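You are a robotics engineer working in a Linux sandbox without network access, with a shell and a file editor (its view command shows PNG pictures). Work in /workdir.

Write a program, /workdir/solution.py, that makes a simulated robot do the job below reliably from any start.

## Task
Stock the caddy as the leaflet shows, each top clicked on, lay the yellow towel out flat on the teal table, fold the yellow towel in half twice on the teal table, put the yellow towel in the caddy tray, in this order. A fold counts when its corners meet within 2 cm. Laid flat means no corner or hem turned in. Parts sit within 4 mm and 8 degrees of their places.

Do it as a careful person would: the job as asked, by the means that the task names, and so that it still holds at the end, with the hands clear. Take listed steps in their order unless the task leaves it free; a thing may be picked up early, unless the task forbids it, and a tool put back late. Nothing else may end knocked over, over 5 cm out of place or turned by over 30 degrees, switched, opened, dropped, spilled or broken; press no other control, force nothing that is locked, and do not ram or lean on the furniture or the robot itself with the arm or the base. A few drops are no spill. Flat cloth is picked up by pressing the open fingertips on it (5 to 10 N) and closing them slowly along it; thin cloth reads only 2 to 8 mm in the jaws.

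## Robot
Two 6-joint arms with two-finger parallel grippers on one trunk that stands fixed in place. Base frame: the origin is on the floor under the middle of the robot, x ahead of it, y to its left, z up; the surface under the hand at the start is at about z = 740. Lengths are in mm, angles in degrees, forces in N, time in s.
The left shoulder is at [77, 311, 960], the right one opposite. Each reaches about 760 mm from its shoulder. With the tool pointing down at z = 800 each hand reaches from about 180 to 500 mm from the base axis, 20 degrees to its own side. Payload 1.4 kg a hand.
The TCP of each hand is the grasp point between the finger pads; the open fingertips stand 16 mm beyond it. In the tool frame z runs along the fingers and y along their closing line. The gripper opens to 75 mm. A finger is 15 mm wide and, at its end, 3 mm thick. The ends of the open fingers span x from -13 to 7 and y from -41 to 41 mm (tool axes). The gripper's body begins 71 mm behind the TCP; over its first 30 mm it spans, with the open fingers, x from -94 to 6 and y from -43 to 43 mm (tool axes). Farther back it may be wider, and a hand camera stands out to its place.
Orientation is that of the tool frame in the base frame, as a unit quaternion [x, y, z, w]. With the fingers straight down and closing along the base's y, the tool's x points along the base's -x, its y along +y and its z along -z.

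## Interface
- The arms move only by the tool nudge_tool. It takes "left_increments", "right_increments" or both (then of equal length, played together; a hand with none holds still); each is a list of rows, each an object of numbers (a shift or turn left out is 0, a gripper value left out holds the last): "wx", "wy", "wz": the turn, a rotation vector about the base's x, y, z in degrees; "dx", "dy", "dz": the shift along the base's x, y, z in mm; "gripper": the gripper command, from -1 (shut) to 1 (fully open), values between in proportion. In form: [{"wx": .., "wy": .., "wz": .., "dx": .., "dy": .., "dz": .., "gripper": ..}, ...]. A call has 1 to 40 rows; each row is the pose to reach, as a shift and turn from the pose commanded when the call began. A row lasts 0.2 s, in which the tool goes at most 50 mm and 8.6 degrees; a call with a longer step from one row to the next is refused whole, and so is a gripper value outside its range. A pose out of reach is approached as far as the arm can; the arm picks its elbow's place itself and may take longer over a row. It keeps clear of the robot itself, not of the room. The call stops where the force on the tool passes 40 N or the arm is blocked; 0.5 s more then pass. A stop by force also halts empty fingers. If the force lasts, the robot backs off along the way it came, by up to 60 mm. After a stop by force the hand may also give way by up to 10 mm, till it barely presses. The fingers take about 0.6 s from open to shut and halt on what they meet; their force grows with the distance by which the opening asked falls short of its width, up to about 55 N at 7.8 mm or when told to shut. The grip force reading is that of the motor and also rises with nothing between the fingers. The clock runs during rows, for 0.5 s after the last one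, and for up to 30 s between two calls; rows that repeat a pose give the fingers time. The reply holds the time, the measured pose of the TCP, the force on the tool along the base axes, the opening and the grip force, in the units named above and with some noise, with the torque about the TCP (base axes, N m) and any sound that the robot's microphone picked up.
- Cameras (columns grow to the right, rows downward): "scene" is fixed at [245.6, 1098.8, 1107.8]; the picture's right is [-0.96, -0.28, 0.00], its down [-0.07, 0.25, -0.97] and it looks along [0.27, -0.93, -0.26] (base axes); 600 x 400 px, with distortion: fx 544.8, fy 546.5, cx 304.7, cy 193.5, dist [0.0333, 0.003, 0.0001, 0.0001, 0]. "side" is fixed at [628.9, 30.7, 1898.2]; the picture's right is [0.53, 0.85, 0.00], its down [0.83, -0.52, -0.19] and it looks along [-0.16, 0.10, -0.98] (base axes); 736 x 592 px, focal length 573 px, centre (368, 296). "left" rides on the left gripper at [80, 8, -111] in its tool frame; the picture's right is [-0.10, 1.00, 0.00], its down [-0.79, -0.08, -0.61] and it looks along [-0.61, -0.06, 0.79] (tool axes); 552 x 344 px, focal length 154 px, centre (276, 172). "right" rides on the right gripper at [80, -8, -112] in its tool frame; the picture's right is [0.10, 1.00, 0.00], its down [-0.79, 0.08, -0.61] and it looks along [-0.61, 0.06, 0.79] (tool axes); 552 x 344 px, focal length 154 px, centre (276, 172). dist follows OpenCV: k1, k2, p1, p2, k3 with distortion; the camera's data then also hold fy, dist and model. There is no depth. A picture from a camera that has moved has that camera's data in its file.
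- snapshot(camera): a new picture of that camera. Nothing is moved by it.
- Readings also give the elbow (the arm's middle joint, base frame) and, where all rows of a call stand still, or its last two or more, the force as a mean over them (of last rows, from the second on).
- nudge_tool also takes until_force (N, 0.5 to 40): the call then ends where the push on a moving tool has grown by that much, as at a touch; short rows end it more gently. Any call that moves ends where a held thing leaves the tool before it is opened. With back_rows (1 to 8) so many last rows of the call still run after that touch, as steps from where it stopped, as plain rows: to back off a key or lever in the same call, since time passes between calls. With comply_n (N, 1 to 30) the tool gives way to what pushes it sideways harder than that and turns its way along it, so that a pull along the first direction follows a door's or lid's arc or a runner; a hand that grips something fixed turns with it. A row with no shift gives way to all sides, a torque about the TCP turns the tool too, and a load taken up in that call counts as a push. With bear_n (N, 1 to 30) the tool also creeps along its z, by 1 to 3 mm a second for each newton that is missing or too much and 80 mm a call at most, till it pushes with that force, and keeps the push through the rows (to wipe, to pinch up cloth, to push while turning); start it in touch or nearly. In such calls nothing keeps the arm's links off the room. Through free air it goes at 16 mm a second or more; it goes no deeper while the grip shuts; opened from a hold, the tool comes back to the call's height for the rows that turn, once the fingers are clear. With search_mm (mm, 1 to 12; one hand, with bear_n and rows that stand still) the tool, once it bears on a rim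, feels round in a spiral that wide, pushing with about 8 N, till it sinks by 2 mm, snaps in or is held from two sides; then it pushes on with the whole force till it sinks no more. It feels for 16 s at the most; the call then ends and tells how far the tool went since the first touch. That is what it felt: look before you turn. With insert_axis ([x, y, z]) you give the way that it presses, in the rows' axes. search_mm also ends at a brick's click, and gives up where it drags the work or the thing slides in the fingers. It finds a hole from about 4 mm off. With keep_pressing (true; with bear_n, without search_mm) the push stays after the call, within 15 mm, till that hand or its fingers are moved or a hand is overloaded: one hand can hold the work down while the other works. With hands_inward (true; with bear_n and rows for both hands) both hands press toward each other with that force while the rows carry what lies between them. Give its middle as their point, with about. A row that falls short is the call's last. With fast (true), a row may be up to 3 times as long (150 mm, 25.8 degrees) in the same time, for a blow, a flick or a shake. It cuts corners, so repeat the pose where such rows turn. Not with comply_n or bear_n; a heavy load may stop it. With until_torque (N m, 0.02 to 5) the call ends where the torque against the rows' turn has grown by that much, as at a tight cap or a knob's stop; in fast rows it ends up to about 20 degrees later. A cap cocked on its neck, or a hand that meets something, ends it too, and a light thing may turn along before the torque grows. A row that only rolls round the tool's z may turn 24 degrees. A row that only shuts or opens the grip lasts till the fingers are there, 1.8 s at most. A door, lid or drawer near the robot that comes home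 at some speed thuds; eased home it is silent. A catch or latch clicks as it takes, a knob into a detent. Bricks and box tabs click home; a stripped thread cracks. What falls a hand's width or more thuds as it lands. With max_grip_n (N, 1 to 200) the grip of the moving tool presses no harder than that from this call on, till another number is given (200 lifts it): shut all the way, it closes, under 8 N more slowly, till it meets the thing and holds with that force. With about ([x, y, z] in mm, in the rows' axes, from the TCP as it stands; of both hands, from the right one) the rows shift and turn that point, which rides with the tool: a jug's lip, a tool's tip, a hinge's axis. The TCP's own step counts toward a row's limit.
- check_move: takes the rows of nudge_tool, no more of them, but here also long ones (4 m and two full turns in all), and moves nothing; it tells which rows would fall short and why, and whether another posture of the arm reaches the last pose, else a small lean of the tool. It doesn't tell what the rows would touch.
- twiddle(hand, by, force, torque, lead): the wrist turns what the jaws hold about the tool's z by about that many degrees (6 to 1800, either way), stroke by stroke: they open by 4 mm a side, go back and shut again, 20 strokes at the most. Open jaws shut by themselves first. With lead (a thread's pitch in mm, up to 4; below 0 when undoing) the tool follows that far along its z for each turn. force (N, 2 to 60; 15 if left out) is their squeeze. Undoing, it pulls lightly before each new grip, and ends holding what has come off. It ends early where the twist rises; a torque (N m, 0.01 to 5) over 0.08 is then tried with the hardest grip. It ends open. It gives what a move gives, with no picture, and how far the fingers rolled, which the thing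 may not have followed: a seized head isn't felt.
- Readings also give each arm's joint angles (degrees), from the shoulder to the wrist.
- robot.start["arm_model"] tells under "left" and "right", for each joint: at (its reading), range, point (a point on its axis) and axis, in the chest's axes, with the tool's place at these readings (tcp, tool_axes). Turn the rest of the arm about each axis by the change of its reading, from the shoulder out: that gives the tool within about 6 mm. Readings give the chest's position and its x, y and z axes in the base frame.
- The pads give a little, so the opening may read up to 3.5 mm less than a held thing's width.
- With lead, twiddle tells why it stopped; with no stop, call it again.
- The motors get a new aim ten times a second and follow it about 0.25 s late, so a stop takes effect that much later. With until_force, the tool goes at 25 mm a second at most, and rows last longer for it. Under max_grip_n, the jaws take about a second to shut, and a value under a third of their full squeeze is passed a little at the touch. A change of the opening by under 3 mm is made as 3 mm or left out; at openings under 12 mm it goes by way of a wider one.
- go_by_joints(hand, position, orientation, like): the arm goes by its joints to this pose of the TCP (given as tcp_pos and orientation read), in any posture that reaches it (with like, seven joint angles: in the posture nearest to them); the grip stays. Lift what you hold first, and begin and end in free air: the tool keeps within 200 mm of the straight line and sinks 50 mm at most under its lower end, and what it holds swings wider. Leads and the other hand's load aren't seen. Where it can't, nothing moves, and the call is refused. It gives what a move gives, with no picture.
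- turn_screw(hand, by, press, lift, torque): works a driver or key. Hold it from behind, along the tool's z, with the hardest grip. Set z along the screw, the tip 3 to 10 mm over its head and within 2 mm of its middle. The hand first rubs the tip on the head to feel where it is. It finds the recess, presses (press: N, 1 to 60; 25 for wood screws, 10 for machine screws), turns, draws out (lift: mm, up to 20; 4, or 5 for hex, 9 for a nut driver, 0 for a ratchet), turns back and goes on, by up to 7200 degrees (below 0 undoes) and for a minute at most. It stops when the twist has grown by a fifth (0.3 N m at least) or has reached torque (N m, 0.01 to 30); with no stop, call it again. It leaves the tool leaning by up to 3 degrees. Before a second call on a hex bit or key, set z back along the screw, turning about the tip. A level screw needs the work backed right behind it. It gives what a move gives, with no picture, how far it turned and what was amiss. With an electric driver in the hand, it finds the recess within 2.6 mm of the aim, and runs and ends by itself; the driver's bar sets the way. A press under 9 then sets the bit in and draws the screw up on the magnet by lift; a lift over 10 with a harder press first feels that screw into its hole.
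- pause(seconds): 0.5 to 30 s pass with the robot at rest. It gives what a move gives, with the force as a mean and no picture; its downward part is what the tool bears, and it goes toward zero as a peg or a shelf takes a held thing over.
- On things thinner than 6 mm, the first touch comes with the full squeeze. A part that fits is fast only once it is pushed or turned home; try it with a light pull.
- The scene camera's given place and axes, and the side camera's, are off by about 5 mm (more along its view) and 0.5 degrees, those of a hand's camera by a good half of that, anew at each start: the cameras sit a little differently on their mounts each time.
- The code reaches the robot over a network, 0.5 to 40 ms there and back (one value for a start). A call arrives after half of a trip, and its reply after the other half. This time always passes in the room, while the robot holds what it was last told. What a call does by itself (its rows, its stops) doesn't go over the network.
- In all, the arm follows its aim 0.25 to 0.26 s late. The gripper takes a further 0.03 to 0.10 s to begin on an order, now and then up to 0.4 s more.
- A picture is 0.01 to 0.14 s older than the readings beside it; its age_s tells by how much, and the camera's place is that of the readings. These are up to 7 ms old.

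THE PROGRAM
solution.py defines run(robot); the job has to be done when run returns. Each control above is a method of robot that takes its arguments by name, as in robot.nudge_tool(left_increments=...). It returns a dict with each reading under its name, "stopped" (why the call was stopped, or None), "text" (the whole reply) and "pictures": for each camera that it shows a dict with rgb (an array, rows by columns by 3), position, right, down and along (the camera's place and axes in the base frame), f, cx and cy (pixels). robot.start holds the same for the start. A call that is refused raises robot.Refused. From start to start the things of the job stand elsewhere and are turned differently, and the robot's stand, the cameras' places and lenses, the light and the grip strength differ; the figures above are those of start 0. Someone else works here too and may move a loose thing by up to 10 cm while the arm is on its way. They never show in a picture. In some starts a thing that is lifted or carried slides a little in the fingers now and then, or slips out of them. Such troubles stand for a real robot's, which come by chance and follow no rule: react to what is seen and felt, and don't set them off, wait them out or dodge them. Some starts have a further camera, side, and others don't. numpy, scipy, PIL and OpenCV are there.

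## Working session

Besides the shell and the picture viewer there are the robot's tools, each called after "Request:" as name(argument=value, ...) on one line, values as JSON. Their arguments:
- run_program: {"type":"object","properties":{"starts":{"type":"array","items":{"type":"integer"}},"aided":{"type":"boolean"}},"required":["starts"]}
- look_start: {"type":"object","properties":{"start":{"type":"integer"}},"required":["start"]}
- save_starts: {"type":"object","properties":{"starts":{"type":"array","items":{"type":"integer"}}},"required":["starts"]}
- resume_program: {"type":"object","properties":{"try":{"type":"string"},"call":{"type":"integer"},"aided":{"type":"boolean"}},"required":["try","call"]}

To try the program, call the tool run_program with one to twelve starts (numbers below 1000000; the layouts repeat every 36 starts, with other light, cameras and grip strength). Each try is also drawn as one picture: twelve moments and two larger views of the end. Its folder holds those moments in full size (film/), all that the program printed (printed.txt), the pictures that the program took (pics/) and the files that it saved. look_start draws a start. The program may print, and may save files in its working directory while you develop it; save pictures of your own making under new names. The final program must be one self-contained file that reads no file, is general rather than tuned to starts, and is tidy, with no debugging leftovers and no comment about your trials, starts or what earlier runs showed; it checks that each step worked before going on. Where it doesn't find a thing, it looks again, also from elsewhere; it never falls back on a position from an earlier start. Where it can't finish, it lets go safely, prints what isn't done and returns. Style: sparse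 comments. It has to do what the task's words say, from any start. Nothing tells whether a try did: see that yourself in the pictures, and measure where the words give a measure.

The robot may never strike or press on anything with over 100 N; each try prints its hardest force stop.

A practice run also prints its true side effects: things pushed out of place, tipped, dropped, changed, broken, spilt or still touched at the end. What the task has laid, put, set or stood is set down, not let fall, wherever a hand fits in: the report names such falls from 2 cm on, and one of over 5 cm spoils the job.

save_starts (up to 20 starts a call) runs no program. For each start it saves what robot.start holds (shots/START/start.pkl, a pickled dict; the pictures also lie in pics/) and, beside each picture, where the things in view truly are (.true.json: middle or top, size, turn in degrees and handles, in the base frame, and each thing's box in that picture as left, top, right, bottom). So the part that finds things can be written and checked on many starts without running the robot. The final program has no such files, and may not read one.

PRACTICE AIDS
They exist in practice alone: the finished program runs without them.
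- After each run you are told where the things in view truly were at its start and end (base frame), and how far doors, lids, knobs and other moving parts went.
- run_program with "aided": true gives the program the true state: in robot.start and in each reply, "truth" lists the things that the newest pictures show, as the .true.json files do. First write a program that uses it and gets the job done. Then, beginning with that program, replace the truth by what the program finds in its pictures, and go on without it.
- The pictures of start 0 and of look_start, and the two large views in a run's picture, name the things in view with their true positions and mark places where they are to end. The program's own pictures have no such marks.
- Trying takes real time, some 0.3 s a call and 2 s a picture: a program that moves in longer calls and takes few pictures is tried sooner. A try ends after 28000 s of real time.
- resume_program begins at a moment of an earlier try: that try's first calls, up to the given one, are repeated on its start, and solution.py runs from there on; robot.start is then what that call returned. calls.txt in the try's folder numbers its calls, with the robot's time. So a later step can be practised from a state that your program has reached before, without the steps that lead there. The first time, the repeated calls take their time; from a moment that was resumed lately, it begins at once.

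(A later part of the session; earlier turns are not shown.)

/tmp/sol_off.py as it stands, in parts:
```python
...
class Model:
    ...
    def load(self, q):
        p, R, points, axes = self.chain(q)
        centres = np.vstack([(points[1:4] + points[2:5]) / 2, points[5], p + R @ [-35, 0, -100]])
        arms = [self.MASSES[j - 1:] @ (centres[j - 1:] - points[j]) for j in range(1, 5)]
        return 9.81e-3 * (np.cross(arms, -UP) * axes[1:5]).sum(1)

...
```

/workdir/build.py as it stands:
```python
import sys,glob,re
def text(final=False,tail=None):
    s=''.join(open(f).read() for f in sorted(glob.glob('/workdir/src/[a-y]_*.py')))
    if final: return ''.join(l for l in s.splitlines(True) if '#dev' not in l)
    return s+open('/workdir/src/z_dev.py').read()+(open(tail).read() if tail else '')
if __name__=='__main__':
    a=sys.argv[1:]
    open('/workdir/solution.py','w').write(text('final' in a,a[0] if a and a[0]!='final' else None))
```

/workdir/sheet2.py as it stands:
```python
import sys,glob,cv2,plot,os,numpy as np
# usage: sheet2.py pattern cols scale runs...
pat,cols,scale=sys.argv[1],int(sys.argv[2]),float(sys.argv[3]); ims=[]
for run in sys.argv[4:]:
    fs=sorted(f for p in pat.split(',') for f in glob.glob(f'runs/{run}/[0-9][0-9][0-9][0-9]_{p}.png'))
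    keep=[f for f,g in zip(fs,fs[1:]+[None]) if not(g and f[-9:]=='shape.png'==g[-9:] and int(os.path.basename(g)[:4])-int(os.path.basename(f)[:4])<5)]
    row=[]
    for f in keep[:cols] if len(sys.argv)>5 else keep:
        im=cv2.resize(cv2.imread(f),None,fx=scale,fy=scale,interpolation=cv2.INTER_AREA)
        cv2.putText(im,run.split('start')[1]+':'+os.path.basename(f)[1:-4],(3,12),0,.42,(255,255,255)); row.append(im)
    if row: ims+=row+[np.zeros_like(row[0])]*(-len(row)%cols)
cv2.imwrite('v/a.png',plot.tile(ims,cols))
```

View /workdir/v/a.png

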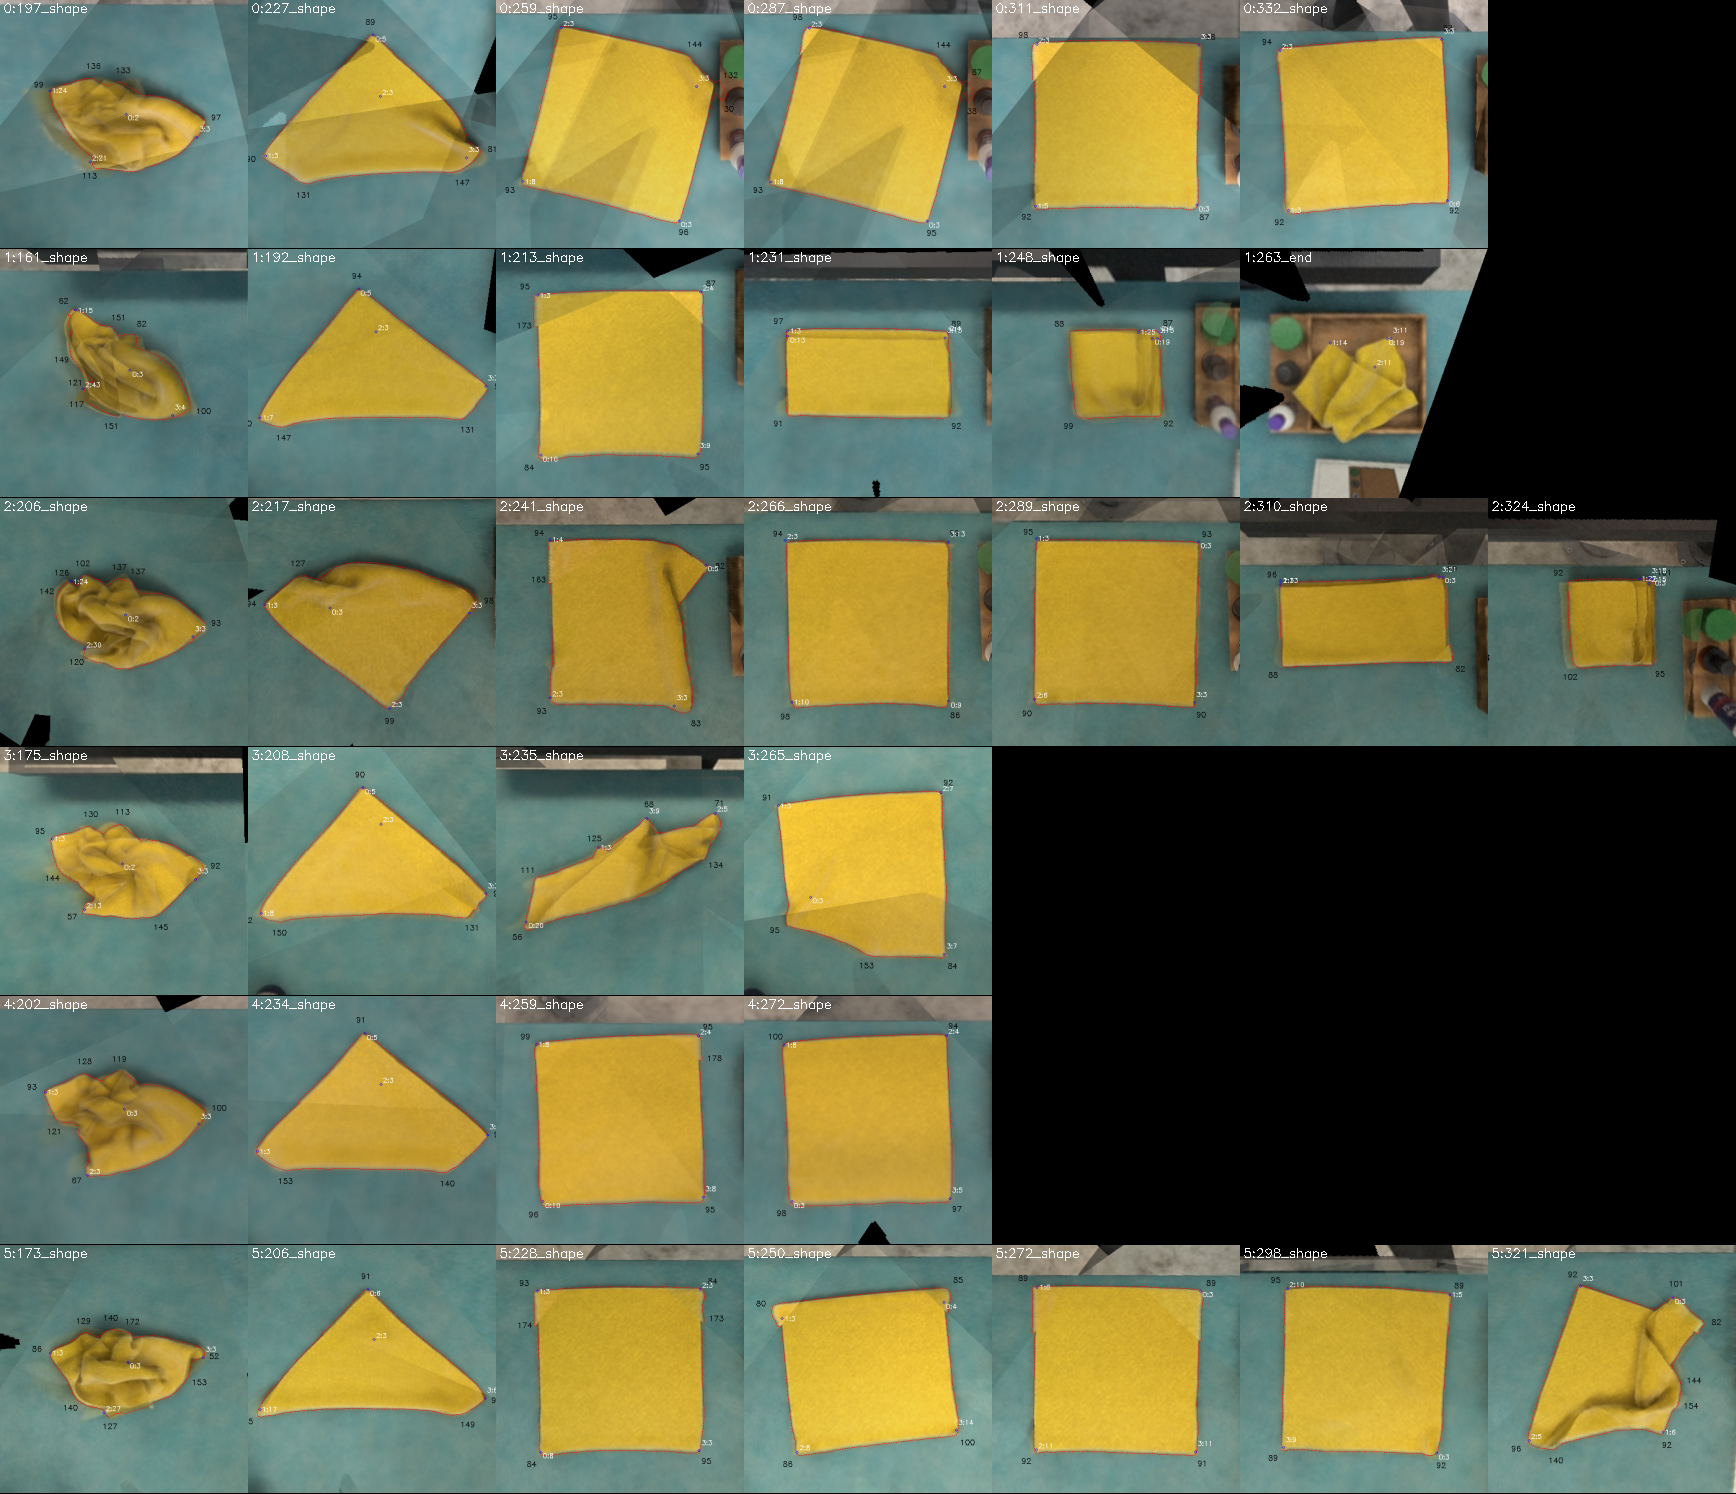

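```bash
cd /workdir; python3 sheet2.py shape,end 8 0.55 013_start6 013_start12 013_start15 013_start18 013_start27; for s in 6 12 ; do echo "=== $s"; awk '/checkpoint flatten/{f=1} f' runs/013_start$s/notes.txt | grep -v "^\[.*\] pair\|agrees\|checkpoint\| shut \| take \|stretch" | cut -c1-200; done; tail -12 runs/013_start22/notes.txt | cut -c1-250
```

```text
=== 6
[173 212s 425r] shape (377 -283 3) (306 -428 6) (458 -366 3) (426 -140 3) open 0.36 top 69.00 area 0.35
[173 212s 425r] flat? [170.2 256.2 195.7 147.3] stray 56.23 area 0.35 [ 89.6 116.3  89.3 110.7]
[183 236s 499r] taken [('left', 4.2, array([ 405., -143.,   11.])), ('right', 3.4, array([ 320., -405.,   11.]))] (377 -283 3) (315 -403 14) (458 -366 3) (426 -134 5)
[196 254s 571r] taut [('left', 4.0, array([272.,  41., 376.])), ('right', 3.4, array([ 267., -398.,  375.]))] (256 -184 163) (268 -396 379) (307 -158 220) (283 54 354)
[199 262s 602r] laid [('left', 4.0, array([551.,  33.,   7.])), ('right', 3.4, array([ 548., -399.,    9.]))] (327 -195 5) (549 -397 12) (423 -164 3) (534 53 3)
[206 273s 622r] shape (327 -192 6) (571 -399 3) (423 -162 3) (530 61 4) open 0.64 top 18.00 area 0.66
[206 273s 622r] flat? [0. 0. 0. 0.] stray inf area 0.66 None
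[215 289s 660r] taken [('left', 1.7, array([531.,  43.,   8.])), ('right', 1.9, array([ 346., -187.,   11.]))] (347 -188 14) (571 -399 3) (422 -162 3) (531 44 12)
[221 296s 689r] taut [('left', 1.6, array([273.,  36., 379.])), ('right', 1.7, array([ 267., -276.,  377.]))] (271 -278 384) (299 -299 78) (258 25 64) (269 36 384)
[222 298s 696r] short ['right hand out of reach, approached as far as the arm can: row 5 (row 5: joint 4 at its end (1 is at the shoulder); short by 15.0 mm and 8.0 degrees)']
[224 298s 699r] laid [('left', 1.6, array([201.,  25., 381.])), ('right', 1.7, array([ 210., -292.,  371.]))] (225 -289 397) (244 -322 95) (186 -5 66) (194 23 385)
[225 300s 705r] short ['right hand out of reach, approached as far as the arm can: row 1 (row 1: joint 4 at its end (1 is at the shoulder); short by 17.0 mm and 1.0 degrees)']
[226 302s 712r] short ['left hand out of reach, approached as far as the arm can: row 5 (row 5: joint 4 at its end (1 is at the shoulder); short by 5.0 mm and 2.0 degrees)']
[229 306s 724r] short ['left hand out of reach, approached as far as the arm can: row 13 (row 13: joint 4 at its end (1 is at the shoulder); short by 13.0 mm and 6.0 degrees)']
[251 339s 834r] shape (129 -105 -642) (254 -195 -726) (264 -370 -726) (178 -238 -736) open 0.36 top -642.00 area 0.11
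[251 339s 834r] flat? [ 42.6  15.5 153.2 136.2] stray 64.47 area 0.11 [ 24.9   5.4  31.9 115.3]
[275 370s 934r] shape (129 -106 -642) (254 -195 -726) (264 -370 -726) (178 -238 -736) open 0.36 top -642.00 area 0.11
[275 370s 934r] flat? [ 18.7  53.6 163.7 130.1] stray 64.66 area 0.11 [ 11.  177.9  83.1 106.2]
[301 413s 1095r] shape (129 -105 -642) (254 -195 -726) (264 -370 -726) (178 -238 -736) open 0.36 top -642.00 area 0.11
[301 413s 1095r] flat? [ 61.5  30.2 157.4 124.3] stray 68.42 area 0.11 [ 90.5   5.3  13.4 114.2]
[325 449s 1207r] shape (129 -106 -642) (254 -195 -726) (264 -370 -726) (178 -238 -736) open 0.36 top -642.00 area 0.10
[325 449s 1207r] flat? [ 76.4  99.1 111.  129.5] stray 26.96 area 0.10 [ 11.7  33.2 128.5 103.4]
[351 491s 1345r] shape (129 -105 -642) (254 -195 -726) (264 -370 -726) (178 -238 -736) open 0.36 top -642.00 area 0.11
[351 491s 1345r] flat? [ 53.6  17.9 152.1 125.4] stray 71.53 area 0.11 [  6.8   5.8  29.4 116.9]
=== 12
[194 266s 490r] shape (388 -397 3) (280 -457 11) (384 -488 15) (496 -284 3) open 0.31 top 68.00 area 0.29
[194 266s 490r] flat? [0. 0. 0. 0.] stray inf area 0.29 None
[194 266s 495r] drag right [ 494.  -252.6] [ -8.1 263.8]
[201 288s 539r] taken [('right', 0.0, array([ 485., -274.,    9.]))] (388 -397 3) (280 -457 11) (389 -490 14) (492 -284 2)
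[208 302s 566r] shape (388 -397 3) (280 -457 11) (389 -490 14) (494 -286 3) open 0.31 top 68.00 area 0.29
[208 302s 566r] flat? [0. 0. 0. 0.] stray inf area 0.29 None
[208 302s 570r] drag right [ 486.4 -256.2] [ -7.1 267.1]
[215 325s 617r] taken [('right', 4.0, array([ 479., -286.,    9.]))] (388 -397 3) (280 -457 11) (393 -492 13) (496 -282 2)
[223 339s 653r] shape (393 -274 3) (365 -397 3) (637 -217 3) (495 5 3) open 0.70 top 35.00 area 0.69
[223 339s 653r] flat? [0. 0. 0. 0.] stray inf area 0.69 None
[232 358s 706r] taken [('left', 5.0, array([477.,  -6.,   9.])), ('right', 1.9, array([ 618., -204.,    6.]))] (393 -272 3) (366 -395 3) (617 -208 10) (491 -8 12)
[238 367s 737r] taut [('left', 5.0, array([270., -24., 380.])), ('right', 1.9, array([ 270., -286.,  377.]))] (266 20 73) (241 -293 72) (268 -284 383) (277 -36 387)
[241 375s 767r] laid [('left', 5.0, array([540., -26.,  31.])), ('right', 1.9, array([ 548., -281.,    5.]))] (250 43 4) (225 -285 3) (545 -281 11) (547 -39 39)
[248 388s 791r] shape (249 43 5) (225 -285 3) (550 -291 12) (563 -24 3) open 0.95 top 28.00 area 0.95
[248 388s 791r] flat? [334.5 287.3 346.8 336.1] stray 19.12 area 0.95 [97.8 93.3 78.4 91.6]
[256 406s 841r] taken [('left', 3.7, array([273.,  33.,  10.])), ('right', 3.7, array([ 243., -275.,   13.]))] (273 35 21) (242 -273 18) (549 -292 11) (559 -27 3)
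[261 412s 864r] taut [('left', 3.7, array([268., -14., 378.])), ('right', 3.4, array([ 266., -334.,  378.]))] (264 -14 389) (265 -337 384) (295 -320 66) (266 -4 85)
[261 412s 864r] UNREACHED right [ 195.  -334.6] 380
[262 413s 869r] short ['right hand out of reach, approached as far as the arm can: row 1 (row 1: joint 4 at its end (1 is at the shoulder); short by 4.0 mm and 1.0 degrees)']
[266 421s 896r] laid [('left', 3.7, array([570., -17.,  97.])), ('right', 2.2, array([ 558., -332.,   14.]))] (563 -18 107) (556 -329 19) (257 -264 3) (395 2 3)
[273 433s 915r] shape (646 -19 4) (575 -336 5) (257 -264 3) (395 2 3) open 0.98 top 18.00 area 0.99
[273 433s 915r] flat? [331.5 283.7 345.6 334.2] stray 36.18 area 0.99 [ 91.8  96.7 102.6  88. ]
[274 436s 920r] short ['left hand out of reach, approached as far as the arm can: row 2 (row 2: the arm would meet the other arm; short by 14.0 mm and 2.0 degrees)', 'right hand out of reach, approach
[274 436s 920r] short ['left hand out of reach, approached as far as the arm can: row 2 (row 2: the arm would meet the other arm; short by 14.0 mm and 2.0 degrees)', 'right hand out of reach, approach
[277 439s 925r] short ['left hand out of reach, approached as far as the arm can: row 12 (row 12: the arm would meet the other arm; short by 3.0 mm and 0.0 degrees)']
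[283 458s 990r] taken [('left', 2.2, array([ 274., -260.,    8.])), ('right', 1.6, array([ 562., -322.,    8.]))] (645 -24 3) (561 -324 14) (275 -261 7) (391 -1 3)
[284 459s 997r] short ['left hand out of reach, approached as far as the arm can: row 2 (row 2: the arm would meet the other arm; short by 22.0 mm and 2.0 degrees)', 'right hand out of reach, approach
[284 459s 997r] short ['left hand out of reach, approached as far as the arm can: row 2 (row 2: the arm would meet the other arm; short by 22.0 mm and 2.0 degrees)', 'right hand out of reach, approach
[288 468s 1046r] taut [('left', 0.9, array([269., -17., 381.])), ('right', 1.6, array([ 271., -323.,  379.]))] (326 -311 70) (268 -323 386) (273 -16 381) (247 -6 79)
[292 478s 1082r] laid [('left', 0.9, array([548., -21.,  11.])), ('right', 1.6, array([ 551., -322.,   12.]))] (297 -311 3) (548 -320 18) (553 -18 11) (316 15 3)
[294 483s 1092r] short ['left hand out of reach, approached as far as the arm can: row 9 (row 9: joint 4 at its end (1 is at the shoulder); short by 15.0 mm and 5.0 degrees)']
[300 490s 1104r] shape (297 -311 3) (564 -325 5) (582 -6 12) (316 15 3) open 0.91 top 17.00 area 0.90
[300 490s 1104r] flat? [302.9 326.4 297.1 339.9] stray 6.88 area 0.90 [89.1 89.  88.9 90.6]
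[308 508s 1165r] taken [('left', 3.7, array([301., -12.,  10.])), ('right', 3.7, array([ 281., -298.,   12.]))] (296 -310 3) (562 -327 5) (577 -3 14) (310 -1 7)
[313 513s 1186r] taut [('left', 3.4, array([268., -13., 376.])), ('right', 3.4, array([ 266., -311.,  378.]))] (284 -321 371) (260 -305 102) (294 15 128) (284 -7 364)
[316 521s 1215r] laid [('left', 3.4, array([547., -19.,  14.])), ('right', 3.4, array([ 546., -310.,   12.]))] (541 -321 8) (281 -302 6) (313 24 5) (547 -10 14)
[320 529s 1230r] shape (533 -319 9) (283 -302 6) (312 24 6) (538 9 9) open 0.85 top 21.00 area 0.87
[320 529s 1230r] flat? [291.2 321.7 289.  338.4] stray 10.83 area 0.87 [78.4 89.1 80.4 92.6]
[328 546s 1272r] taken [('left', 3.1, array([316.,   6.,   8.])), ('right', 3.4, array([ 298., -279.,   11.]))] (532 -320 9) (296 -278 21) (314 6 16) (538 9 9)
[334 553s 1298r] taut [('left', 3.1, array([270., -17., 378.])), ('right', 2.5, array([ 267., -322.,  378.]))] (319 -337 86) (265 -321 390) (271 -14 386) (306 -13 77)
[338 564s 1331r] laid [('left', 3.1, array([547., -22.,  10.])), ('right', 2.2, array([ 549., -320.,   10.]))] (320 -329 3) (547 -321 21) (547 -21 19) (332 -5 3)
[21 28s 67r] survey caddy [422.5 152.7  -0. ] off [ 2.5 -2.3  0. ] leaflet [695.  225.    0.1] {'bottle': array([316.2, -52.8]), 'tin': array([410. , -59.9]), 'applicator': array([586.5, -85.8]), 'cap': array([ 311.7, -180.1]), 'lid': array([ 596.3, 
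[21 28s 67r] checkpoint bottle
[21 28s 68r] direct bottle [np.float64(11.2), np.float64(3.8), 5.0, 7.0]
[24 41s 82r] look bottle 0.72 [ 0.7 -0.7] true-est [-0.4  0.2  0. ] tilt 0
[26 43s 85r] look bottle 0.77 [ 0.4 -0.3] true-est [-0.1 -0.1  0. ] tilt 0
[29 47s 90r] shut bottle 38.50 [-0.1  0.3 -1. ]
[30 47s 91r] held 0.83 [ 8.1 -0.2 52.2] true-est [-0.5  0.5  0. ] tilt 0
[32 50s 95r] stopped: stopped in row 5 (left hand): the held thing left the tool; the commanded pose is now the measured one
[32 50s 95r] LOST bottle 0.00
```

View /workdir/v/a.png

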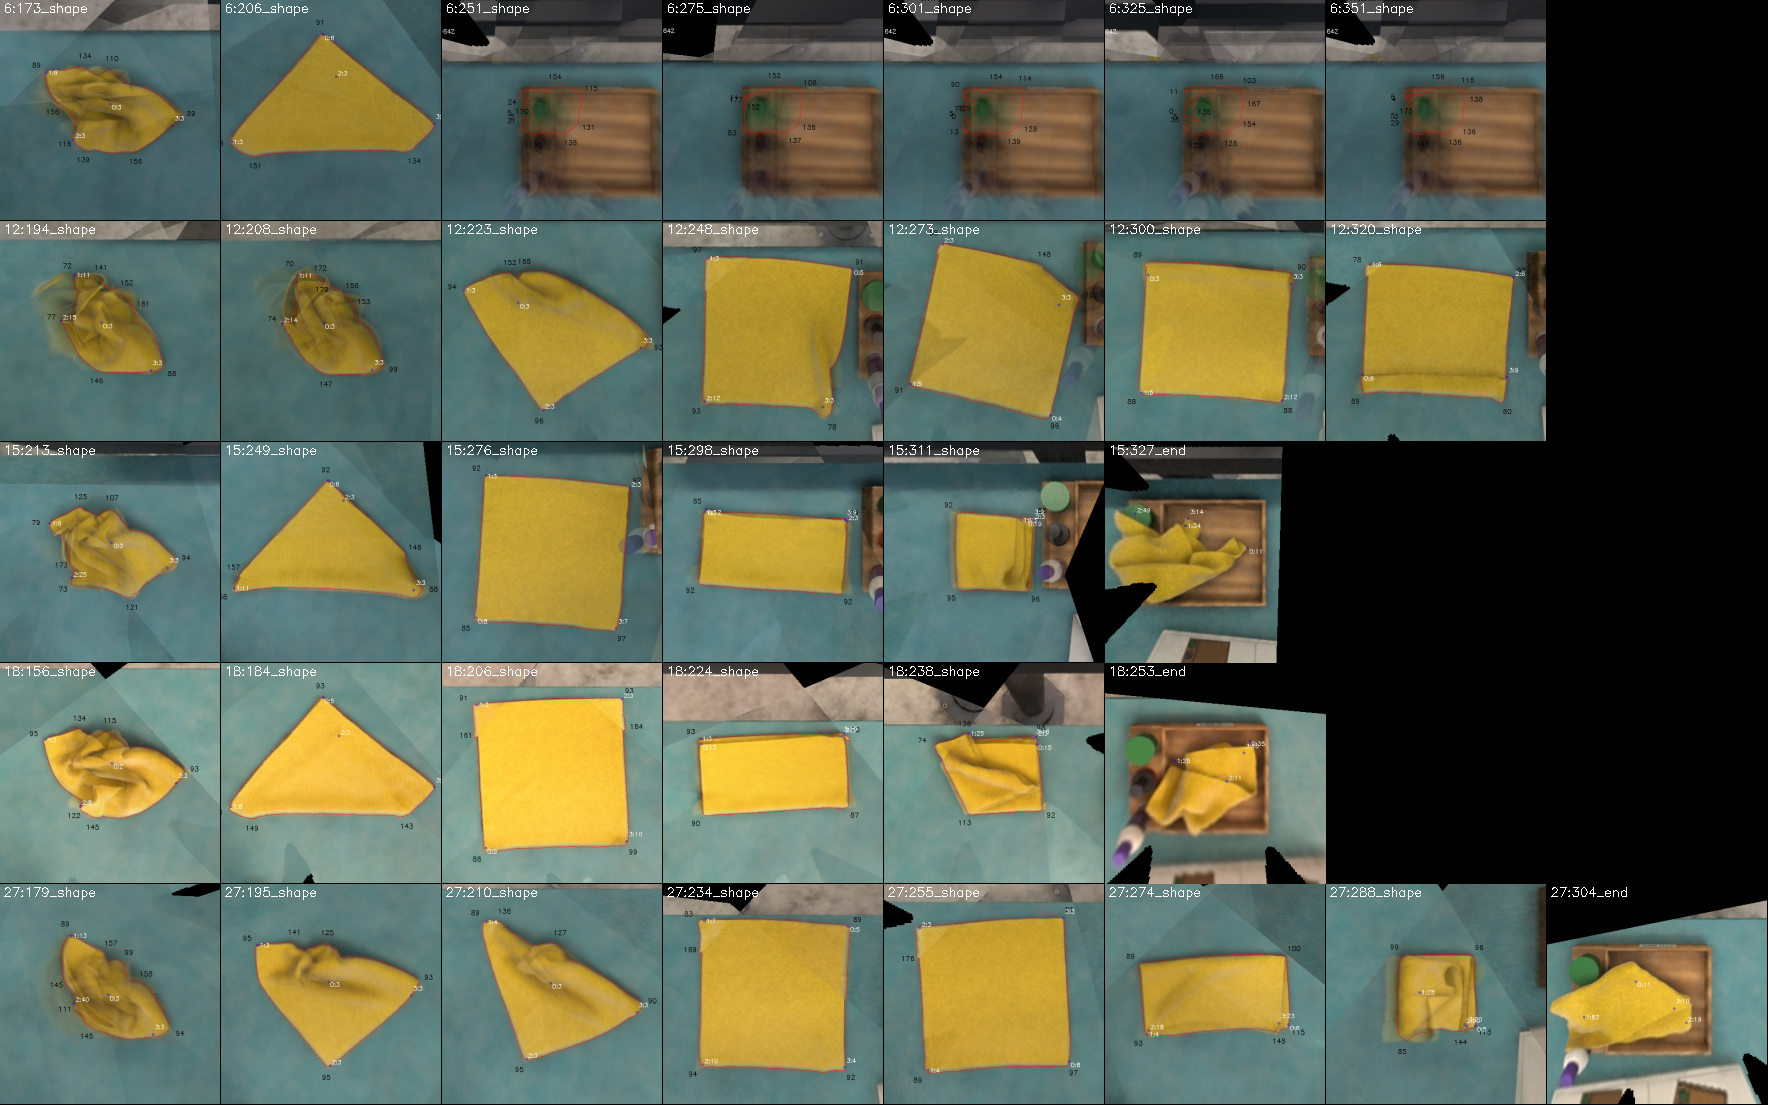

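```bash
cd /workdir; grep -H "LOST\|SLID\|left the tool" runs/0{08,09,10,11,13}_*/notes.txt | sed 's/runs.//; s/notes.txt://; s/; the commanded.*//' | cut -c1-140; ls -d runs/0{08,09,10,11}_* | wc -l; cat off.py | head -40
```

```text
009_start108/[59 73s 132r] SLID cap 0.95 [ 0.3  0.1 -0.2 -0.2]
009_start110/[156 198s 380r] stopped: stopped in row 6 (right hand): the held thing left the tool
009_start110/[156 198s 380r] LOST tin 0.00
010_start10/[47 92s 224r] stopped: stopped in row 5 (right hand): the held thing left the tool
010_start11/[37 66s 160r] stopped: stopped in row 7 (right hand): the held thing left the tool
010_start18/[29 51s 99r] stopped: stopped in row 5 (right hand): the held thing left the tool
010_start5/[57 123s 305r] stopped: stopped in row 6 (right hand): the held thing left the tool
010_start7/[29 52s 121r] stopped: stopped in row 5 (right hand): the held thing left the tool
010_start9/[29 52s 105r] stopped: stopped in row 5 (right hand): the held thing left the tool
010_start9/[49 96s 231r] stopped: stopped in row 7 (right hand): the held thing left the tool
011_start107/[32 47s 80r] SLID bottle 0.94 [-0.9 -0.1 -1.4  2. ]
011_start109/[96 117s 211r] SLID grip 0.96 [-0.4 -0.   0.6  0.1]
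011_start4/[158 200s 343r] SLID tin 0.87 [ 0.7 -0.6 -3.5  0.5]
013_start0/[57 82s 165r] SLID cap 0.96 [-0.1 -0.1  0.2  0.2]
013_start0/[119 160s 324r] SLID grip 0.69 [-0.8  0.3  0.4  0.5]
013_start0/[322 486s 1169r] stopped: stopped in row 4 (left hand): the held thing left the tool
013_start15/[136 190s 382r] SLID grip 0.67 [-0.3 -0.1  0.2 -0. ]
013_start2/[118 168s 310r] SLID grip 0.79 [-0.1 -0.  -0.  -0.3]
013_start22/[32 50s 95r] stopped: stopped in row 5 (left hand): the held thing left the tool
013_start22/[32 50s 95r] LOST bottle 0.00
013_start3/[225 318s 762r] stopped: stopped in row 7 (left hand): the held thing left the tool
013_start4/[62 92s 173r] SLID cap 0.87 [ 2.1  0.  -1.3  6.1]
013_start4/[268 405s 927r] stopped: stopped in row 5 (right hand): the held thing left the tool
013_start5/[341 560s 1416r] stopped: stopped in row 12 (right hand): the held thing left the tool
40
import os; os.environ['OMP_NUM_THREADS']='1'; os.environ['OPENBLAS_NUM_THREADS']='1'
import build,types,pickle,sys,numpy as np,cv2
def module(tail=None):
    m=types.ModuleType('sol'); t=build.text(tail=tail); open('/tmp/sol_off.py','w').write(t); exec(compile(t,'/tmp/sol_off.py','exec'),m.__dict__); return m
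def calls(run):
    out=[]
    with open(f'/workdir/runs/{run}/calls.pkl','rb') as f:
        while True:
            try: out.append(pickle.load(f))
            except Exception: break
    return out
def decode(r):
    r=dict(r); r['pictures']={k:dict(p,rgb=cv2.imdecode(p['rgb'],1)) for k,p in r.get('pictures',{}).items()}; return r
class End(BaseException): pass
class Replay:
    class Refused(Exception): pass
    def __init__(s,run,m,stop=None):
        s.c=calls(run); s.m=m; s.start=decode(s.c[0][2]); s.i=0; s.stop=stop or len(s.c); m.DEV['n']=0; s.see(s.start)
    def see(s,r):
        if 'truth' in r: s.m.DEV['truth']={t['name']:t for t in r['truth']}
        s.m.DEV['time']=r.get('time',s.m.DEV['time'])
    def __getattr__(s,name):
        def call(**a):
            s.i+=1; s.m.DEV['n']=s.i
            if s.i>=min(s.stop+1,len(s.c)): raise End('end')
            n,aa,r=s.c[s.i]
            if n!=name or aa.get('camera')!=a.get('camera'): raise End(f'diverged at {s.i}: {n} vs {name}')
            if 'refused' in r: raise s.Refused(r['refused'])
            s.see(r); return decode(r)
        return call
```

```bash
cd /workdir; cat > dump.py <<'E'
import sys,pickle,numpy as np
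np.set_printoptions(precision=1,suppress=True,linewidth=200)
def calls(run):
    f=open(f'runs/{run}/calls.pkl','rb'); out=[]
    while True:
        try: out.append(pickle.load(f))
        except EOFError: return out
if __name__=='__main__':
    c=calls(sys.argv[1])
    for n in map(int,sys.argv[2:]):
        name,a,r=c[n]; print('---',n,name,{k:(len(v) if isinstance(v,list) else v) for k,v in a.items()},'t',c[n-1][2].get('time'),'->',r.get('time'),r.get('stopped'))
        for s in('left','right'):
            if s+'_increments' in a:
                rows=a[s+'_increments']; print(s,'last row',np.array(list(rows[-1].values())),'moved',np.subtract(r[s+'_tcp_pos'],c[n-1][2][s+'_tcp_pos']),'to',r[s+'_tcp_pos'],'w',r[s+'_grip_width'])
        print([l for l in r['text'].splitlines() if not any(l.startswith(k) for k in('left_','right_','time','chest','truth'))][:4])
E
python3 dump.py 013_start6 222 225 226 | cut -c1-600; python3 dump.py 013_start0 242 243 322 | cut -c1-500; python3 dump.py 013_start4 268 | cut -c1-400;  python3 dump.py 013_start22 31 32 | cut -c1-400
```

```text
--- 222 nudge_tool {'left_increments': 40, 'right_increments': 40} t None -> 298.4 None
--- 242 nudge_tool {'left_increments': 40, 'right_increments': 40} t None -> 348.1 None
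--- 268 nudge_tool {'left_increments': 31, 'right_increments': 31} t None -> 405.0 stopped in row 5 (right hand): the held thing left the tool; the commanded pose is now the measured one
--- 31 nudge_tool {'left_increments': 2} t None -> 47.9 NoneTraceback (most recent call last):
  File "/workdir/dump.py", line 14, in <module>
    rows=a[s+'_increments']; print(s,'last row',np.array(list(rows[-1].values())),'moved',np.subtract(r[s+'_tcp_pos'],c[n-1][2][s+'_tcp_pos']),'to',r[s+'_tcp_pos'],'w',r[s+'_grip_width'])
                                                                                                                      ~~~~~~~~~^^^^^^^^^^^^^^
KeyError: 'left_tcp_pos'
Traceback (most recent call last):
  File "/workdir/dump.py", line 14, in <module>
    rows=a[s+'_increments']; print(s,'last row',np.array(list(rows[-1].values())),'moved',np.subtract(r[s+'_tcp_pos'],c[n-1][2][s+'_tcp_pos']),'to',r[s+'_tcp_pos'],'w',r[s+'_grip_width'])
                                                                                                                      ~~~~~~~~~^^^^^^^^^^^^^^
KeyError: 'left_tcp_pos'
Traceback (most recent call last):
  File "/workdir/dump.py", line 14, in <module>
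    rows=a[s+'_increments']; print(s,'last row',np.array(list(rows[-1].values())),'moved',np.subtract(r[s+'_tcp_pos'],c[n-1][2][s+'_tcp_pos']),'to',r[s+'_tcp_pos'],'w',r[s+'_grip_width'])
                                                                                                                      ~~~~~~~~~^^^^^^^^^^^^^^
KeyError: 'left_tcp_pos'
Traceback (most recent call last):
  File "/workdir/dump.py", line 14, in <module>
    rows=a[s+'_increments']; print(s,'last row',np.array(list(rows[-1].values())),'moved',np.subtract(r[s+'_tcp_pos'],c[n-1][2][s+'_tcp_pos']),'to',r[s+'_tcp_pos'],'w',r[s+'_grip_width'])
                                                                                                                      ~~~~~~~~~^^^^^^^^^^^^^^
KeyError: 'left_tcp_pos'
```

```bash
cd /workdir; cat > dump.py <<'E'
import sys,pickle,numpy as np
from off import calls
np.set_printoptions(precision=1,suppress=True,linewidth=200)
if __name__=='__main__':
    c=calls(sys.argv[1])
    for n in map(int,sys.argv[2:]):
        name,a,r=c[n]; b=next(x[2] for x in c[n-1::-1] if 'left_tcp_pos' in x[2])
        print('---',n,name,{k:(len(v) if isinstance(v,list) else v) for k,v in a.items()},'t',b.get('time'),'->',r.get('time'),str(r.get('stopped'))[:60])
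        for s in('left','right'):
            if s+'_increments' in a:
                rows=a[s+'_increments']; print(s,'last row',np.array(list(rows[-1].values())),'moved',np.subtract(r[s+'_tcp_pos'],b[s+'_tcp_pos']),'to',r[s+'_tcp_pos'],'w',r[s+'_grip_width'],'q',r[s+'_joint angles'])
        print([l[:300] for l in r['text'].splitlines() if not any(l.startswith(k) for k in('left_','right_','time','chest','truth'))][:4])
E
python3 dump.py 013_start6 222 225 226 | cut -c1-600; python3 dump.py 013_start0 242 243 322 | cut -c1-500; python3 dump.py 013_start4 268 | cut -c1-400;  python3 dump.py 013_start22 31 32 | cut -c1-400
```

```text
--- 222 nudge_tool {'left_increments': 40, 'right_increments': 40} t 296.3 -> 298.4 None
left last row [ 280.1  -12.8 -371.1    9.8   -0.5    1.2   -1. ] moved [-73.  -11.9   2.2] to [193.0, 34.7, 1133.2] w 1.6 q [51.6, -8.5, 0.0, 81.7, 81.8, 83.9, 79.8]
right last row [ 281.3    9.3 -366.7   -2.    27.     0.2   -1. ] moved [-55.6  -9.5  -8.8] to [202.0, -286.8, 1118.3] w 1.7 q [-62.0, -54.0, 0.0, 114.6, 85.0, 33.9, -15.2]
['right hand out of reach, approached as far as the arm can: row 5 (row 5: joint 4 at its end (1 is at the shoulder); short by 15.0 mm and 8.0 degrees)', "left joints allow a turn about the tool's z of: [210.0, -30.0]", "right joints allow a turn about the tool's z of: [0.0, -40.0]"]
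--- 225 nudge_tool {'left_increments': 12, 'right_increments': 12} t 298.4 -> 299.9 None
left last row [  9.5  19.4  77.1 -13.1  -7.5   0.2  -0.1] moved [-10.8  16.7   2.6] to [182.2, 51.4, 1135.8] w 31.6 q [51.6, -9.7, 0.0, 80.7, 86.5, 84.6, 79.9]
right last row [ 29.2 -31.5  77.1  -0.3   0.4   0.1  -0.1] moved [ 15.3 -28.2  17.4] to [217.3, -315.0, 1135.7] w 31.7 q [-62.3, -51.0, 0.0, 112.7, 76.8, 33.4, -15.7]
['right hand out of reach, approached as far as the arm can: row 1 (row 1: joint 4 at its end (1 is at the shoulder); short by 17.0 mm and 1.0 degrees)', "left joints allow a turn about the tool's z of: [30.0, -30.0]", "right joints allow a turn about the tool's z of: [0.0, -40.0]"]
--- 226 nudge_tool {'right_increments': 24, 'left_increments': 24} t 299.9 -> 301.9 None
left last row [ 187.9  -39.3 -126.9   21.6  -22.5  -66.6    1. ] moved [ 18.4 -20.7   0.8] to [200.6, 30.7, 1136.6] w 61.1 q [52.1, -1.9, 0.0, 72.7, 87.9, 85.8, 75.4]
right last row [ 149.8   62.7 -129.   -34.5   40.2   55.2    1. ] moved [ 65.   48.4 -18.4] to [282.3, -266.6, 1117.3] w 60.2 q [-5.9, -23.5, 0.0, 95.6, 75.0, 68.6, -6.6]
['left hand out of reach, approached as far as the arm can: row 5 (row 5: joint 4 at its end (1 is at the shoulder); short by 5.0 mm and 2.0 degrees)', "left joints allow a turn about the tool's z of: [10.0, -40.0]", "right joints allow a turn about the tool's z of: [130.0, -120.0]"]
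--- 242 nudge_tool {'left_increments': 40, 'right_increments': 40} t 346.7 -> 348.1 None
left last row [-64.1 -11.5 -53.8   6.3  10.7  -0.9  -1. ] moved [ -5.8 -12.6   2.5] to [266.9, 71.8, 1136.8] w 2.3 q [55.6, -4.4, 0.0, 75.8, 78.8, 93.4, -46.8]
right last row [-66.8  10.5 -54.7   2.2   7.2   1.1  -1. ] moved [ -7.2 -15.5  23.3] to [259.6, -256.1, 1159.4] w 3.0 q [-1.8, -21.9, 0.0, 82.4, 88.0, 81.8, 37.3]
['right hand out of reach, approached as far as the arm can: row 2 (row 2: joint 4 at its end (1 is at the shoulder); short by 5.0 mm and 1.0 degrees)', "left joints allow a turn about the tool's z of: [70.0, -180.0]", "right joints allow a turn about the tool's z of: [80.0, -180.0]"]
--- 243 nudge_tool {'left_increments': 30, 'right_increments': 30} t 348.1 -> 354.6 None
left last row [ 373.6    0.7 -319.4    6.5   -7.7    1.4   -1. ] moved [ 363.     8.  -326.1] to [629.9, 79.8, 810.7] w 2.3 q [24.7, 62.5, 0.0, 54.0, 34.4, 88.3, -77.8]
right last row [ 309.1   24.4 -411.3   -0.4   28.    -6.3   -1. ] moved [ 317.    24.8 -398.3] to [576.6, -231.3, 761.1] w 3.0 q [3.2, 74.3, 0.0, 36.2, 63.5, 87.3, 47.2]
["left joints allow a turn about the tool's z of: [30.0, -60.0]", "right joints allow a turn about the tool's z of: [70.0, -20.0]"]
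--- 322 nudge_tool {'left_increments': 30, 'right_increments': 30} t 484.5 -> 486.1 stopped in row 4 (left hand): the held thing left the tool; 
left last row [-305.5   13.1   -2.6   33.6    6.5 -128.4   -1. ] moved [-32.3   2.3  26.1] to [549.6, 81.0, 791.6] w 0.0 q [25.6, 63.8, 0.0, 49.9, 48.9, 92.3, -9.5]
right last row [-304.7    4.3   -7.5  -21.2    1.6   92.    -1. ] moved [-31.3   1.7  26. ] to [551.0, -204.4, 794.9] w 2.3 q [13.5, 62.3, 0.0, 51.6, 58.4, 88.4, -37.8]
["left joints allow a turn about the tool's z of: [110.0, -130.0]", "right joints allow a turn about the tool's z of: [160.0, -80.0]", 'stopped in row 4 (left hand): the held thing left the tool; the commanded pose is now the measured one']
--- 268 nudge_tool {'left_increments': 31, 'right_increments': 31} t 403.4 -> 405.0 stopped in row 5 (right hand): the held thing left the tool;
left last row [-309.   -10.1   -9.7   55.5    4.4 -122.6   -1. ] moved [-24.3  -0.9  15.5] to [618.5, 45.1, 784.5] w 0.0 q [25.3, 65.7, 0.0, 53.2, 24.0, 91.4, -5.1]
right last row [-299.1  -11.1   -4.2  -37.3   15.3   90.5   -1. ] moved [-26.4   2.8  17.1] to [631.7, -233.8, 779.5] w 0.0 q [7.5, 65.0, 0.0, 52.0, 36.8, 86.7, -25.4]
["left joints allow a turn about the tool's z of: [110.0, -120.0]", "right joints allow a turn about the tool's z of: [140.0, -90.0]", 'stopped in row 5 (right hand): the held thing left the tool; the commanded pose is now the measured one']
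--- 31 nudge_tool {'left_increments': 2} t 46.9 -> 47.9 None
left last row [ 0.1  0.2 15.   0.   0.   0.  -1. ] moved [-2.5  5.   6. ] to [308.2, -52.0, 804.2] w 38.5 q [54.7, 43.3, 0.0, 84.7, 41.8, 90.2, 2.0]
["left joints allow a turn about the tool's z of: [120.0, -120.0]"]
--- 32 nudge_tool {'left_increments': 11} t 47.9 -> 49.8 stopped in row 5 (left hand): the held thing left the tool; 
left last row [181.4  89.8  31.1  -0.5  -1.   23.2  -1. ] moved [76.6 22.1 62.7] to [384.8, -29.9, 866.9] w 0.0 q [45.3, 45.1, 0.0, 66.7, 56.3, 90.3, 2.0]
["left joints allow a turn about the tool's z of: [120.0, -120.0]", 'stopped in row 5 (left hand): the held thing left the tool; the commanded pose is now the measured one']
```

```bash
cd /workdir; for s in 2 15 27; do echo "=== $s"; awk '/fold plans/{f=1} f' runs/013_start$s/notes.txt | grep -v "^\[.*\] pair\|agrees\|checkpoint\|stretch\|flat?" | cut -c1-180 | tail -22; done; ls runs/013_start1/*.png | tr '\n' ' '
```

```text
=== 2
[294 491s 1105r] take left yaw -17 tilt 37 al 0.87 bite 25.00 [570.1 -65.1] moved [1.3 1.8] angle 92 true 3 at [-11.3  -3.2   3. ]
[294 491s 1105r] take right yaw 35 tilt 18 al 0.97 bite 25.00 [ 566.2 -387.6] moved [-0.4 -2. ] angle 90 true 2 at [-11.7   1.1   6. ]
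[296 503s 1135r] shut [(2.2, array([ 0.2,  1.1, -2.7]), np.float64(7.9)), (2.9, array([ 2.9, -2.5,  0.7]), np.float64(9.2))]
[299 505s 1142r] taken [('left', 2.2, array([562., -83.,  10.])), ('right', 2.9, array([ 548., -373.,    6.]))] (238 -57 3) (230 -385 3) (539 -379 10) (550 -84 7)
[299 505s 1142r] arch left twist -147.59 0.50 end [247.6 -77.8]
[299 505s 1142r] arch right twist 107.35 1 end [ 249.7 -365.9]
[303 512s 1169r] over [('left', 2.2, array([255., -86.,  12.])), ('right', 2.6, array([ 253., -363.,    7.]))] (231 -57 3) (229 -385 3) (247 -374 13) (253 -77 12)
[310 525s 1193r] shape (220 -59 3) (228 -386 3) (236 -386 13) (221 -66 21) open 0.52 top 21.00 area 0.52
[310 525s 1193r] half? [170.5 346.2 172.5 332.8] stray 8.58
[313 533s 1201r] take right yaw 1 tilt 0 al 1.00 bite 28 [ 317.4 -386.2] moved [0.1 1.7] angle 177 true 2 at [-81.4  -2.   13. ]
[315 544s 1233r] shut [(5.1, array([ 2.4, -9. ,  3.9]), np.float64(11.2))]
[317 546s 1240r] taken [('right', 4.8, array([ 318., -359.,   12.]))] (221 -60 3) (238 -386 7) (249 -383 26) (222 -68 21)
[317 546s 1240r] arch right twist 1.56 1 end [308.2 -74.8]
[320 552s 1263r] over [('right', 5.1, array([307., -78.,  17.]))] (221 -57 3) (223 -84 29) (232 -66 24) (221 -65 19)
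[324 560s 1278r] shape (222 -57 3) (222 -84 27) (231 -65 15) (221 -65 18) open 0.27 top 43.00 area 0.28
[324 560s 1278r] quarter? [177.6 158.8 171.7 175.4] stray 5.96
[327 566s 1287r] take left yaw -15 tilt 0 al 0.97 bite 36 [311.2 -55.3] moved [-0.8  1.5] angle 177 true 2 at [-79.3 -11.7  15. ]
[329 578s 1349r] shut [(6.4, array([-1.6,  7.4,  7.4]), np.float64(11.3))]
[331 580s 1361r] taken [('left', 6.1, array([304., -83.,  14.]))] (227 -48 3) (226 -76 29) (236 -59 27) (227 -60 25)
[334 587s 1395r] carried [('left', 4.5, array([366., 110., 286.]))] (295 211 111) (295 78 273) (296 119 294) (292 118 269)
[336 594s 1427r] in tray [('left', 4.5, array([365., 236.,  28.]))] (308 198 11) (288 247 43) (298 259 40) (304 241 10)
[339 601s 1440r] end (307 196 11) (282 247 35) (295 260 28) (304 241 10) open 0.23 top 70.00 area 0.28
=== 15
[281 429s 942r] take right yaw 12 tilt 18 al 0.87 bite 25.00 [ 589.7 -381.9] moved [-4.   0.1] angle 84 true 0 at [-5.6  5.2  8. ]
[283 441s 973r] shut [(3.2, array([ 2.5,  2. , -1.6]), np.float64(8.6)), (3.2, array([ 2.4, -2.6, -0.1]), np.float64(7.4))]
[287 444s 988r] taken [('left', 3.2, array([593., -75.,   6.])), ('right', 2.6, array([ 574., -361.,    7.]))] (571 -363 14) (258 -356 3) (285 -28 3) (589 -69 10)
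[287 444s 989r] arch left twist -115.75 1 end [295.1 -47.3]
[287 444s 989r] arch right twist 147.89 1 end [ 268.8 -338. ]
[291 451s 1029r] over [('left', 2.9, array([300., -58.,  13.])), ('right', 2.9, array([ 275., -335.,   11.]))] (275 -342 18) (256 -353 3) (280 -29 3) (311 -53 20)
[298 465s 1059r] shape (252 -351 12) (259 -354 3) (280 -31 3) (276 -35 9) open 0.50 top 22.00 area 0.51
[298 465s 1059r] half? [171.4 329.1 172.1 327.2] stray 4.55
[300 469s 1064r] take right yaw -4 tilt 0 al 1.00 bite 28 [ 337.1 -362.2] moved [0.2 0.1] angle 177 true 1 at [-78.1   8.5   3. ]
[302 481s 1097r] shut [(6.7, array([-0.6, -4.6,  3.6]), np.float64(10.2))]
[304 483s 1106r] taken [('right', 6.1, array([ 338., -337.,   10.]))] (255 -350 20) (266 -354 17) (280 -31 3) (276 -35 9)
[304 483s 1106r] arch right twist 0.40 1 end [358.9 -62.9]
[307 489s 1130r] over [('right', 6.1, array([357., -69.,  18.]))] (280 -41 19) (290 -63 50) (279 -24 3) (276 -27 9)
[311 497s 1146r] shape (279 -36 19) (278 -48 23) (279 -20 3) (275 -23 9) open 0.27 top 54.00 area 0.28
[311 497s 1146r] quarter? [178.5 163.3 170.  181.6] stray 5.17
[312 499s 1148r] short ['right hand out of reach, approached as far as the arm can: row 2 (row 2: joint 4 at its end (1 is at the shoulder); short by 9.0 mm and 3.0 degrees)']
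[314 504s 1154r] take left yaw -19 tilt 0 al 0.97 bite 36 [356.3 -21.5] moved [ 2.1 -2.4] angle 178 true 2 at [-79.2   4.2   3. ]
[316 515s 1197r] shut [(4.6, array([1.7, 6.6, 7.6]), np.float64(11.6))]
[318 517s 1206r] taken [('left', 4.1, array([353., -52.,  13.]))] (283 -32 21) (280 -44 24) (282 -16 3) (284 -18 12)
[321 524s 1233r] carried [('left', 3.2, array([314., 113., 286.]))] (258 157 287) (249 123 83) (228 6 48) (238 127 13)
[323 530s 1262r] in tray [('left', 3.2, array([314., 239.,  27.]))] (304 262 11) (254 121 34) (227 7 49) (238 127 14)
[327 541s 1282r] end (304 262 11) (254 121 34) (227 7 49) (238 127 14) open 0.27 top 87.00 area 0.28
=== 27
[258 426s 968r] take right yaw -24 tilt 0 al 0.97 bite 25.00 [ 356.3 -301.2] moved [1.4 3.4] angle 91 true 2 at [0.8 6.4 3. ]
[260 438s 1000r] shut [(4.0, array([-1.6,  1.8,  0.8]), np.float64(8.2)), (3.0, array([-1.4, -2.7,  1.6]), np.float64(10.6))]
[263 440s 1008r] taken [('left', 4.0, array([347.,  17.,   9.])), ('right', 2.9, array([ 368., -278.,    9.]))] (662 49 8) (682 -272 4) (368 -276 13) (348 20 8)
[263 440s 1008r] arch left twist 118.57 1 end [658.1  25.7]
[263 440s 1008r] arch right twist -124.56 1 end [ 673.5 -259.4]
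[267 446s 1041r] over [('left', 3.4, array([657.,  24.,  13.])), ('right', 2.9, array([ 673., -260.,   11.]))] (666 48 8) (689 -271 4) (672 -257 16) (656 16 12)
[274 464s 1072r] shape (664 50 6) (686 -271 4) (677 -268 18) (661 29 23) open 0.51 top 25.00 area 0.51
[274 464s 1072r] half? [167.  327.1 161.9 334.7] stray 10.53
[275 465s 1075r] short ['right hand out of reach, approached as far as the arm can: row 4 (row 4: joint 4 at its end (1 is at the shoulder); short by 11.0 mm and 8.0 degrees)']
[277 467s 1078r] take right yaw 5 tilt 25 al 1.00 bite 28 [ 606.3 -283.1] moved [-0.6 -0.5] angle 178 true 2 at [70.8 15.2 18. ]
[279 476s 1105r] shut [(3.8, array([ 3.6, -2.9,  3.1]), np.float64(10.2))]
[281 478s 1112r] taken [('right', 3.6, array([ 605., -258.,    9.]))] (663 48 6) (679 -278 4) (671 -272 24) (660 27 23)
[281 478s 1112r] arch right twist -3.88 1 end [588.5  19.3]
[284 484s 1139r] over [('right', 3.4, array([593.,  13.,  18.]))] (669 60 6) (595 -64 33) (661 30 34) (666 39 22)
[288 491s 1155r] shape (669 61 5) (593 -66 28) (666 37 20) (670 42 20) open 0.28 top 45.00 area 0.28
[288 491s 1155r] quarter? [198.7 164.9 162.6 163.6] stray 15.06
[292 500s 1166r] take left yaw -13 tilt 31 al 0.97 bite 36 [588.6  59.1] moved [ 0.2 -0.2] angle 177 true 0 at [79.8  1.8  5. ]
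[294 511s 1204r] shut [(4.9, array([5.2, 4.2, 7. ]), np.float64(11.1))]
[296 513s 1212r] taken [('left', 4.6, array([589.,  27.,  16.]))] (670 60 7) (591 -63 27) (659 39 23) (659 44 19)
[299 521s 1243r] carried [('left', 4.6, array([465., 318., 284.]))] (446 361 64) (551 218 90) (525 344 270) (462 363 236)
[301 528s 1272r] in tray [('left', 4.6, array([466., 443.,  26.]))] (439 344 11) (521 227 82) (511 453 37) (499 432 10)
[304 534s 1291r] end (439 344 11) (520 227 83) (533 459 19) (500 432 10) open 0.28 top 83.00 area 0.28
runs/013_start1/0161_shape.png runs/013_start1/0168_taken_left.png runs/013_start1/0169_taken_right.png runs/013_start1/0180_taut_left.png runs/013_start1/0181_taut_right.png runs/013_start1/0182_taut_scene.png runs/013_start1/0184_laid_left.png runs/013_start1/0185_laid_right.png runs/013_start1/0192_shape.png runs/013_start1/0199_taken_left.png runs/013_start1/0200_taken_right.png runs/013_start1/0204_taut_left.png runs/013_start1/0205_taut_right.png runs/013_start1/0206_taut_scene.png runs/013_start1/0208_laid_left.png runs/013_start1/0209_laid_right.png runs/013_start1/0213_shape.png runs/013_start1/0222_taken_left.png runs/013_start1/0223_taken_right.png runs/013_start1/0225_over_left.png runs/013_start1/0226_over_right.png runs/013_start1/0227_over_scene.png runs/013_start1/0231_shape.png runs/013_start1/0238_taken_right.png runs/013_start1/0240_over_right.png runs/013_start1/0241_over_scene.png runs/013_start1/0248_shape.png runs/013_start1/0255_taken_left.png runs/013_start1/0257_carried_left.png runs/013_start1/0258_carried_scene.png runs/013_start1/0260_intray_left.png runs/013_start1/0263_end.png runs/013_start1/film.png 
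```

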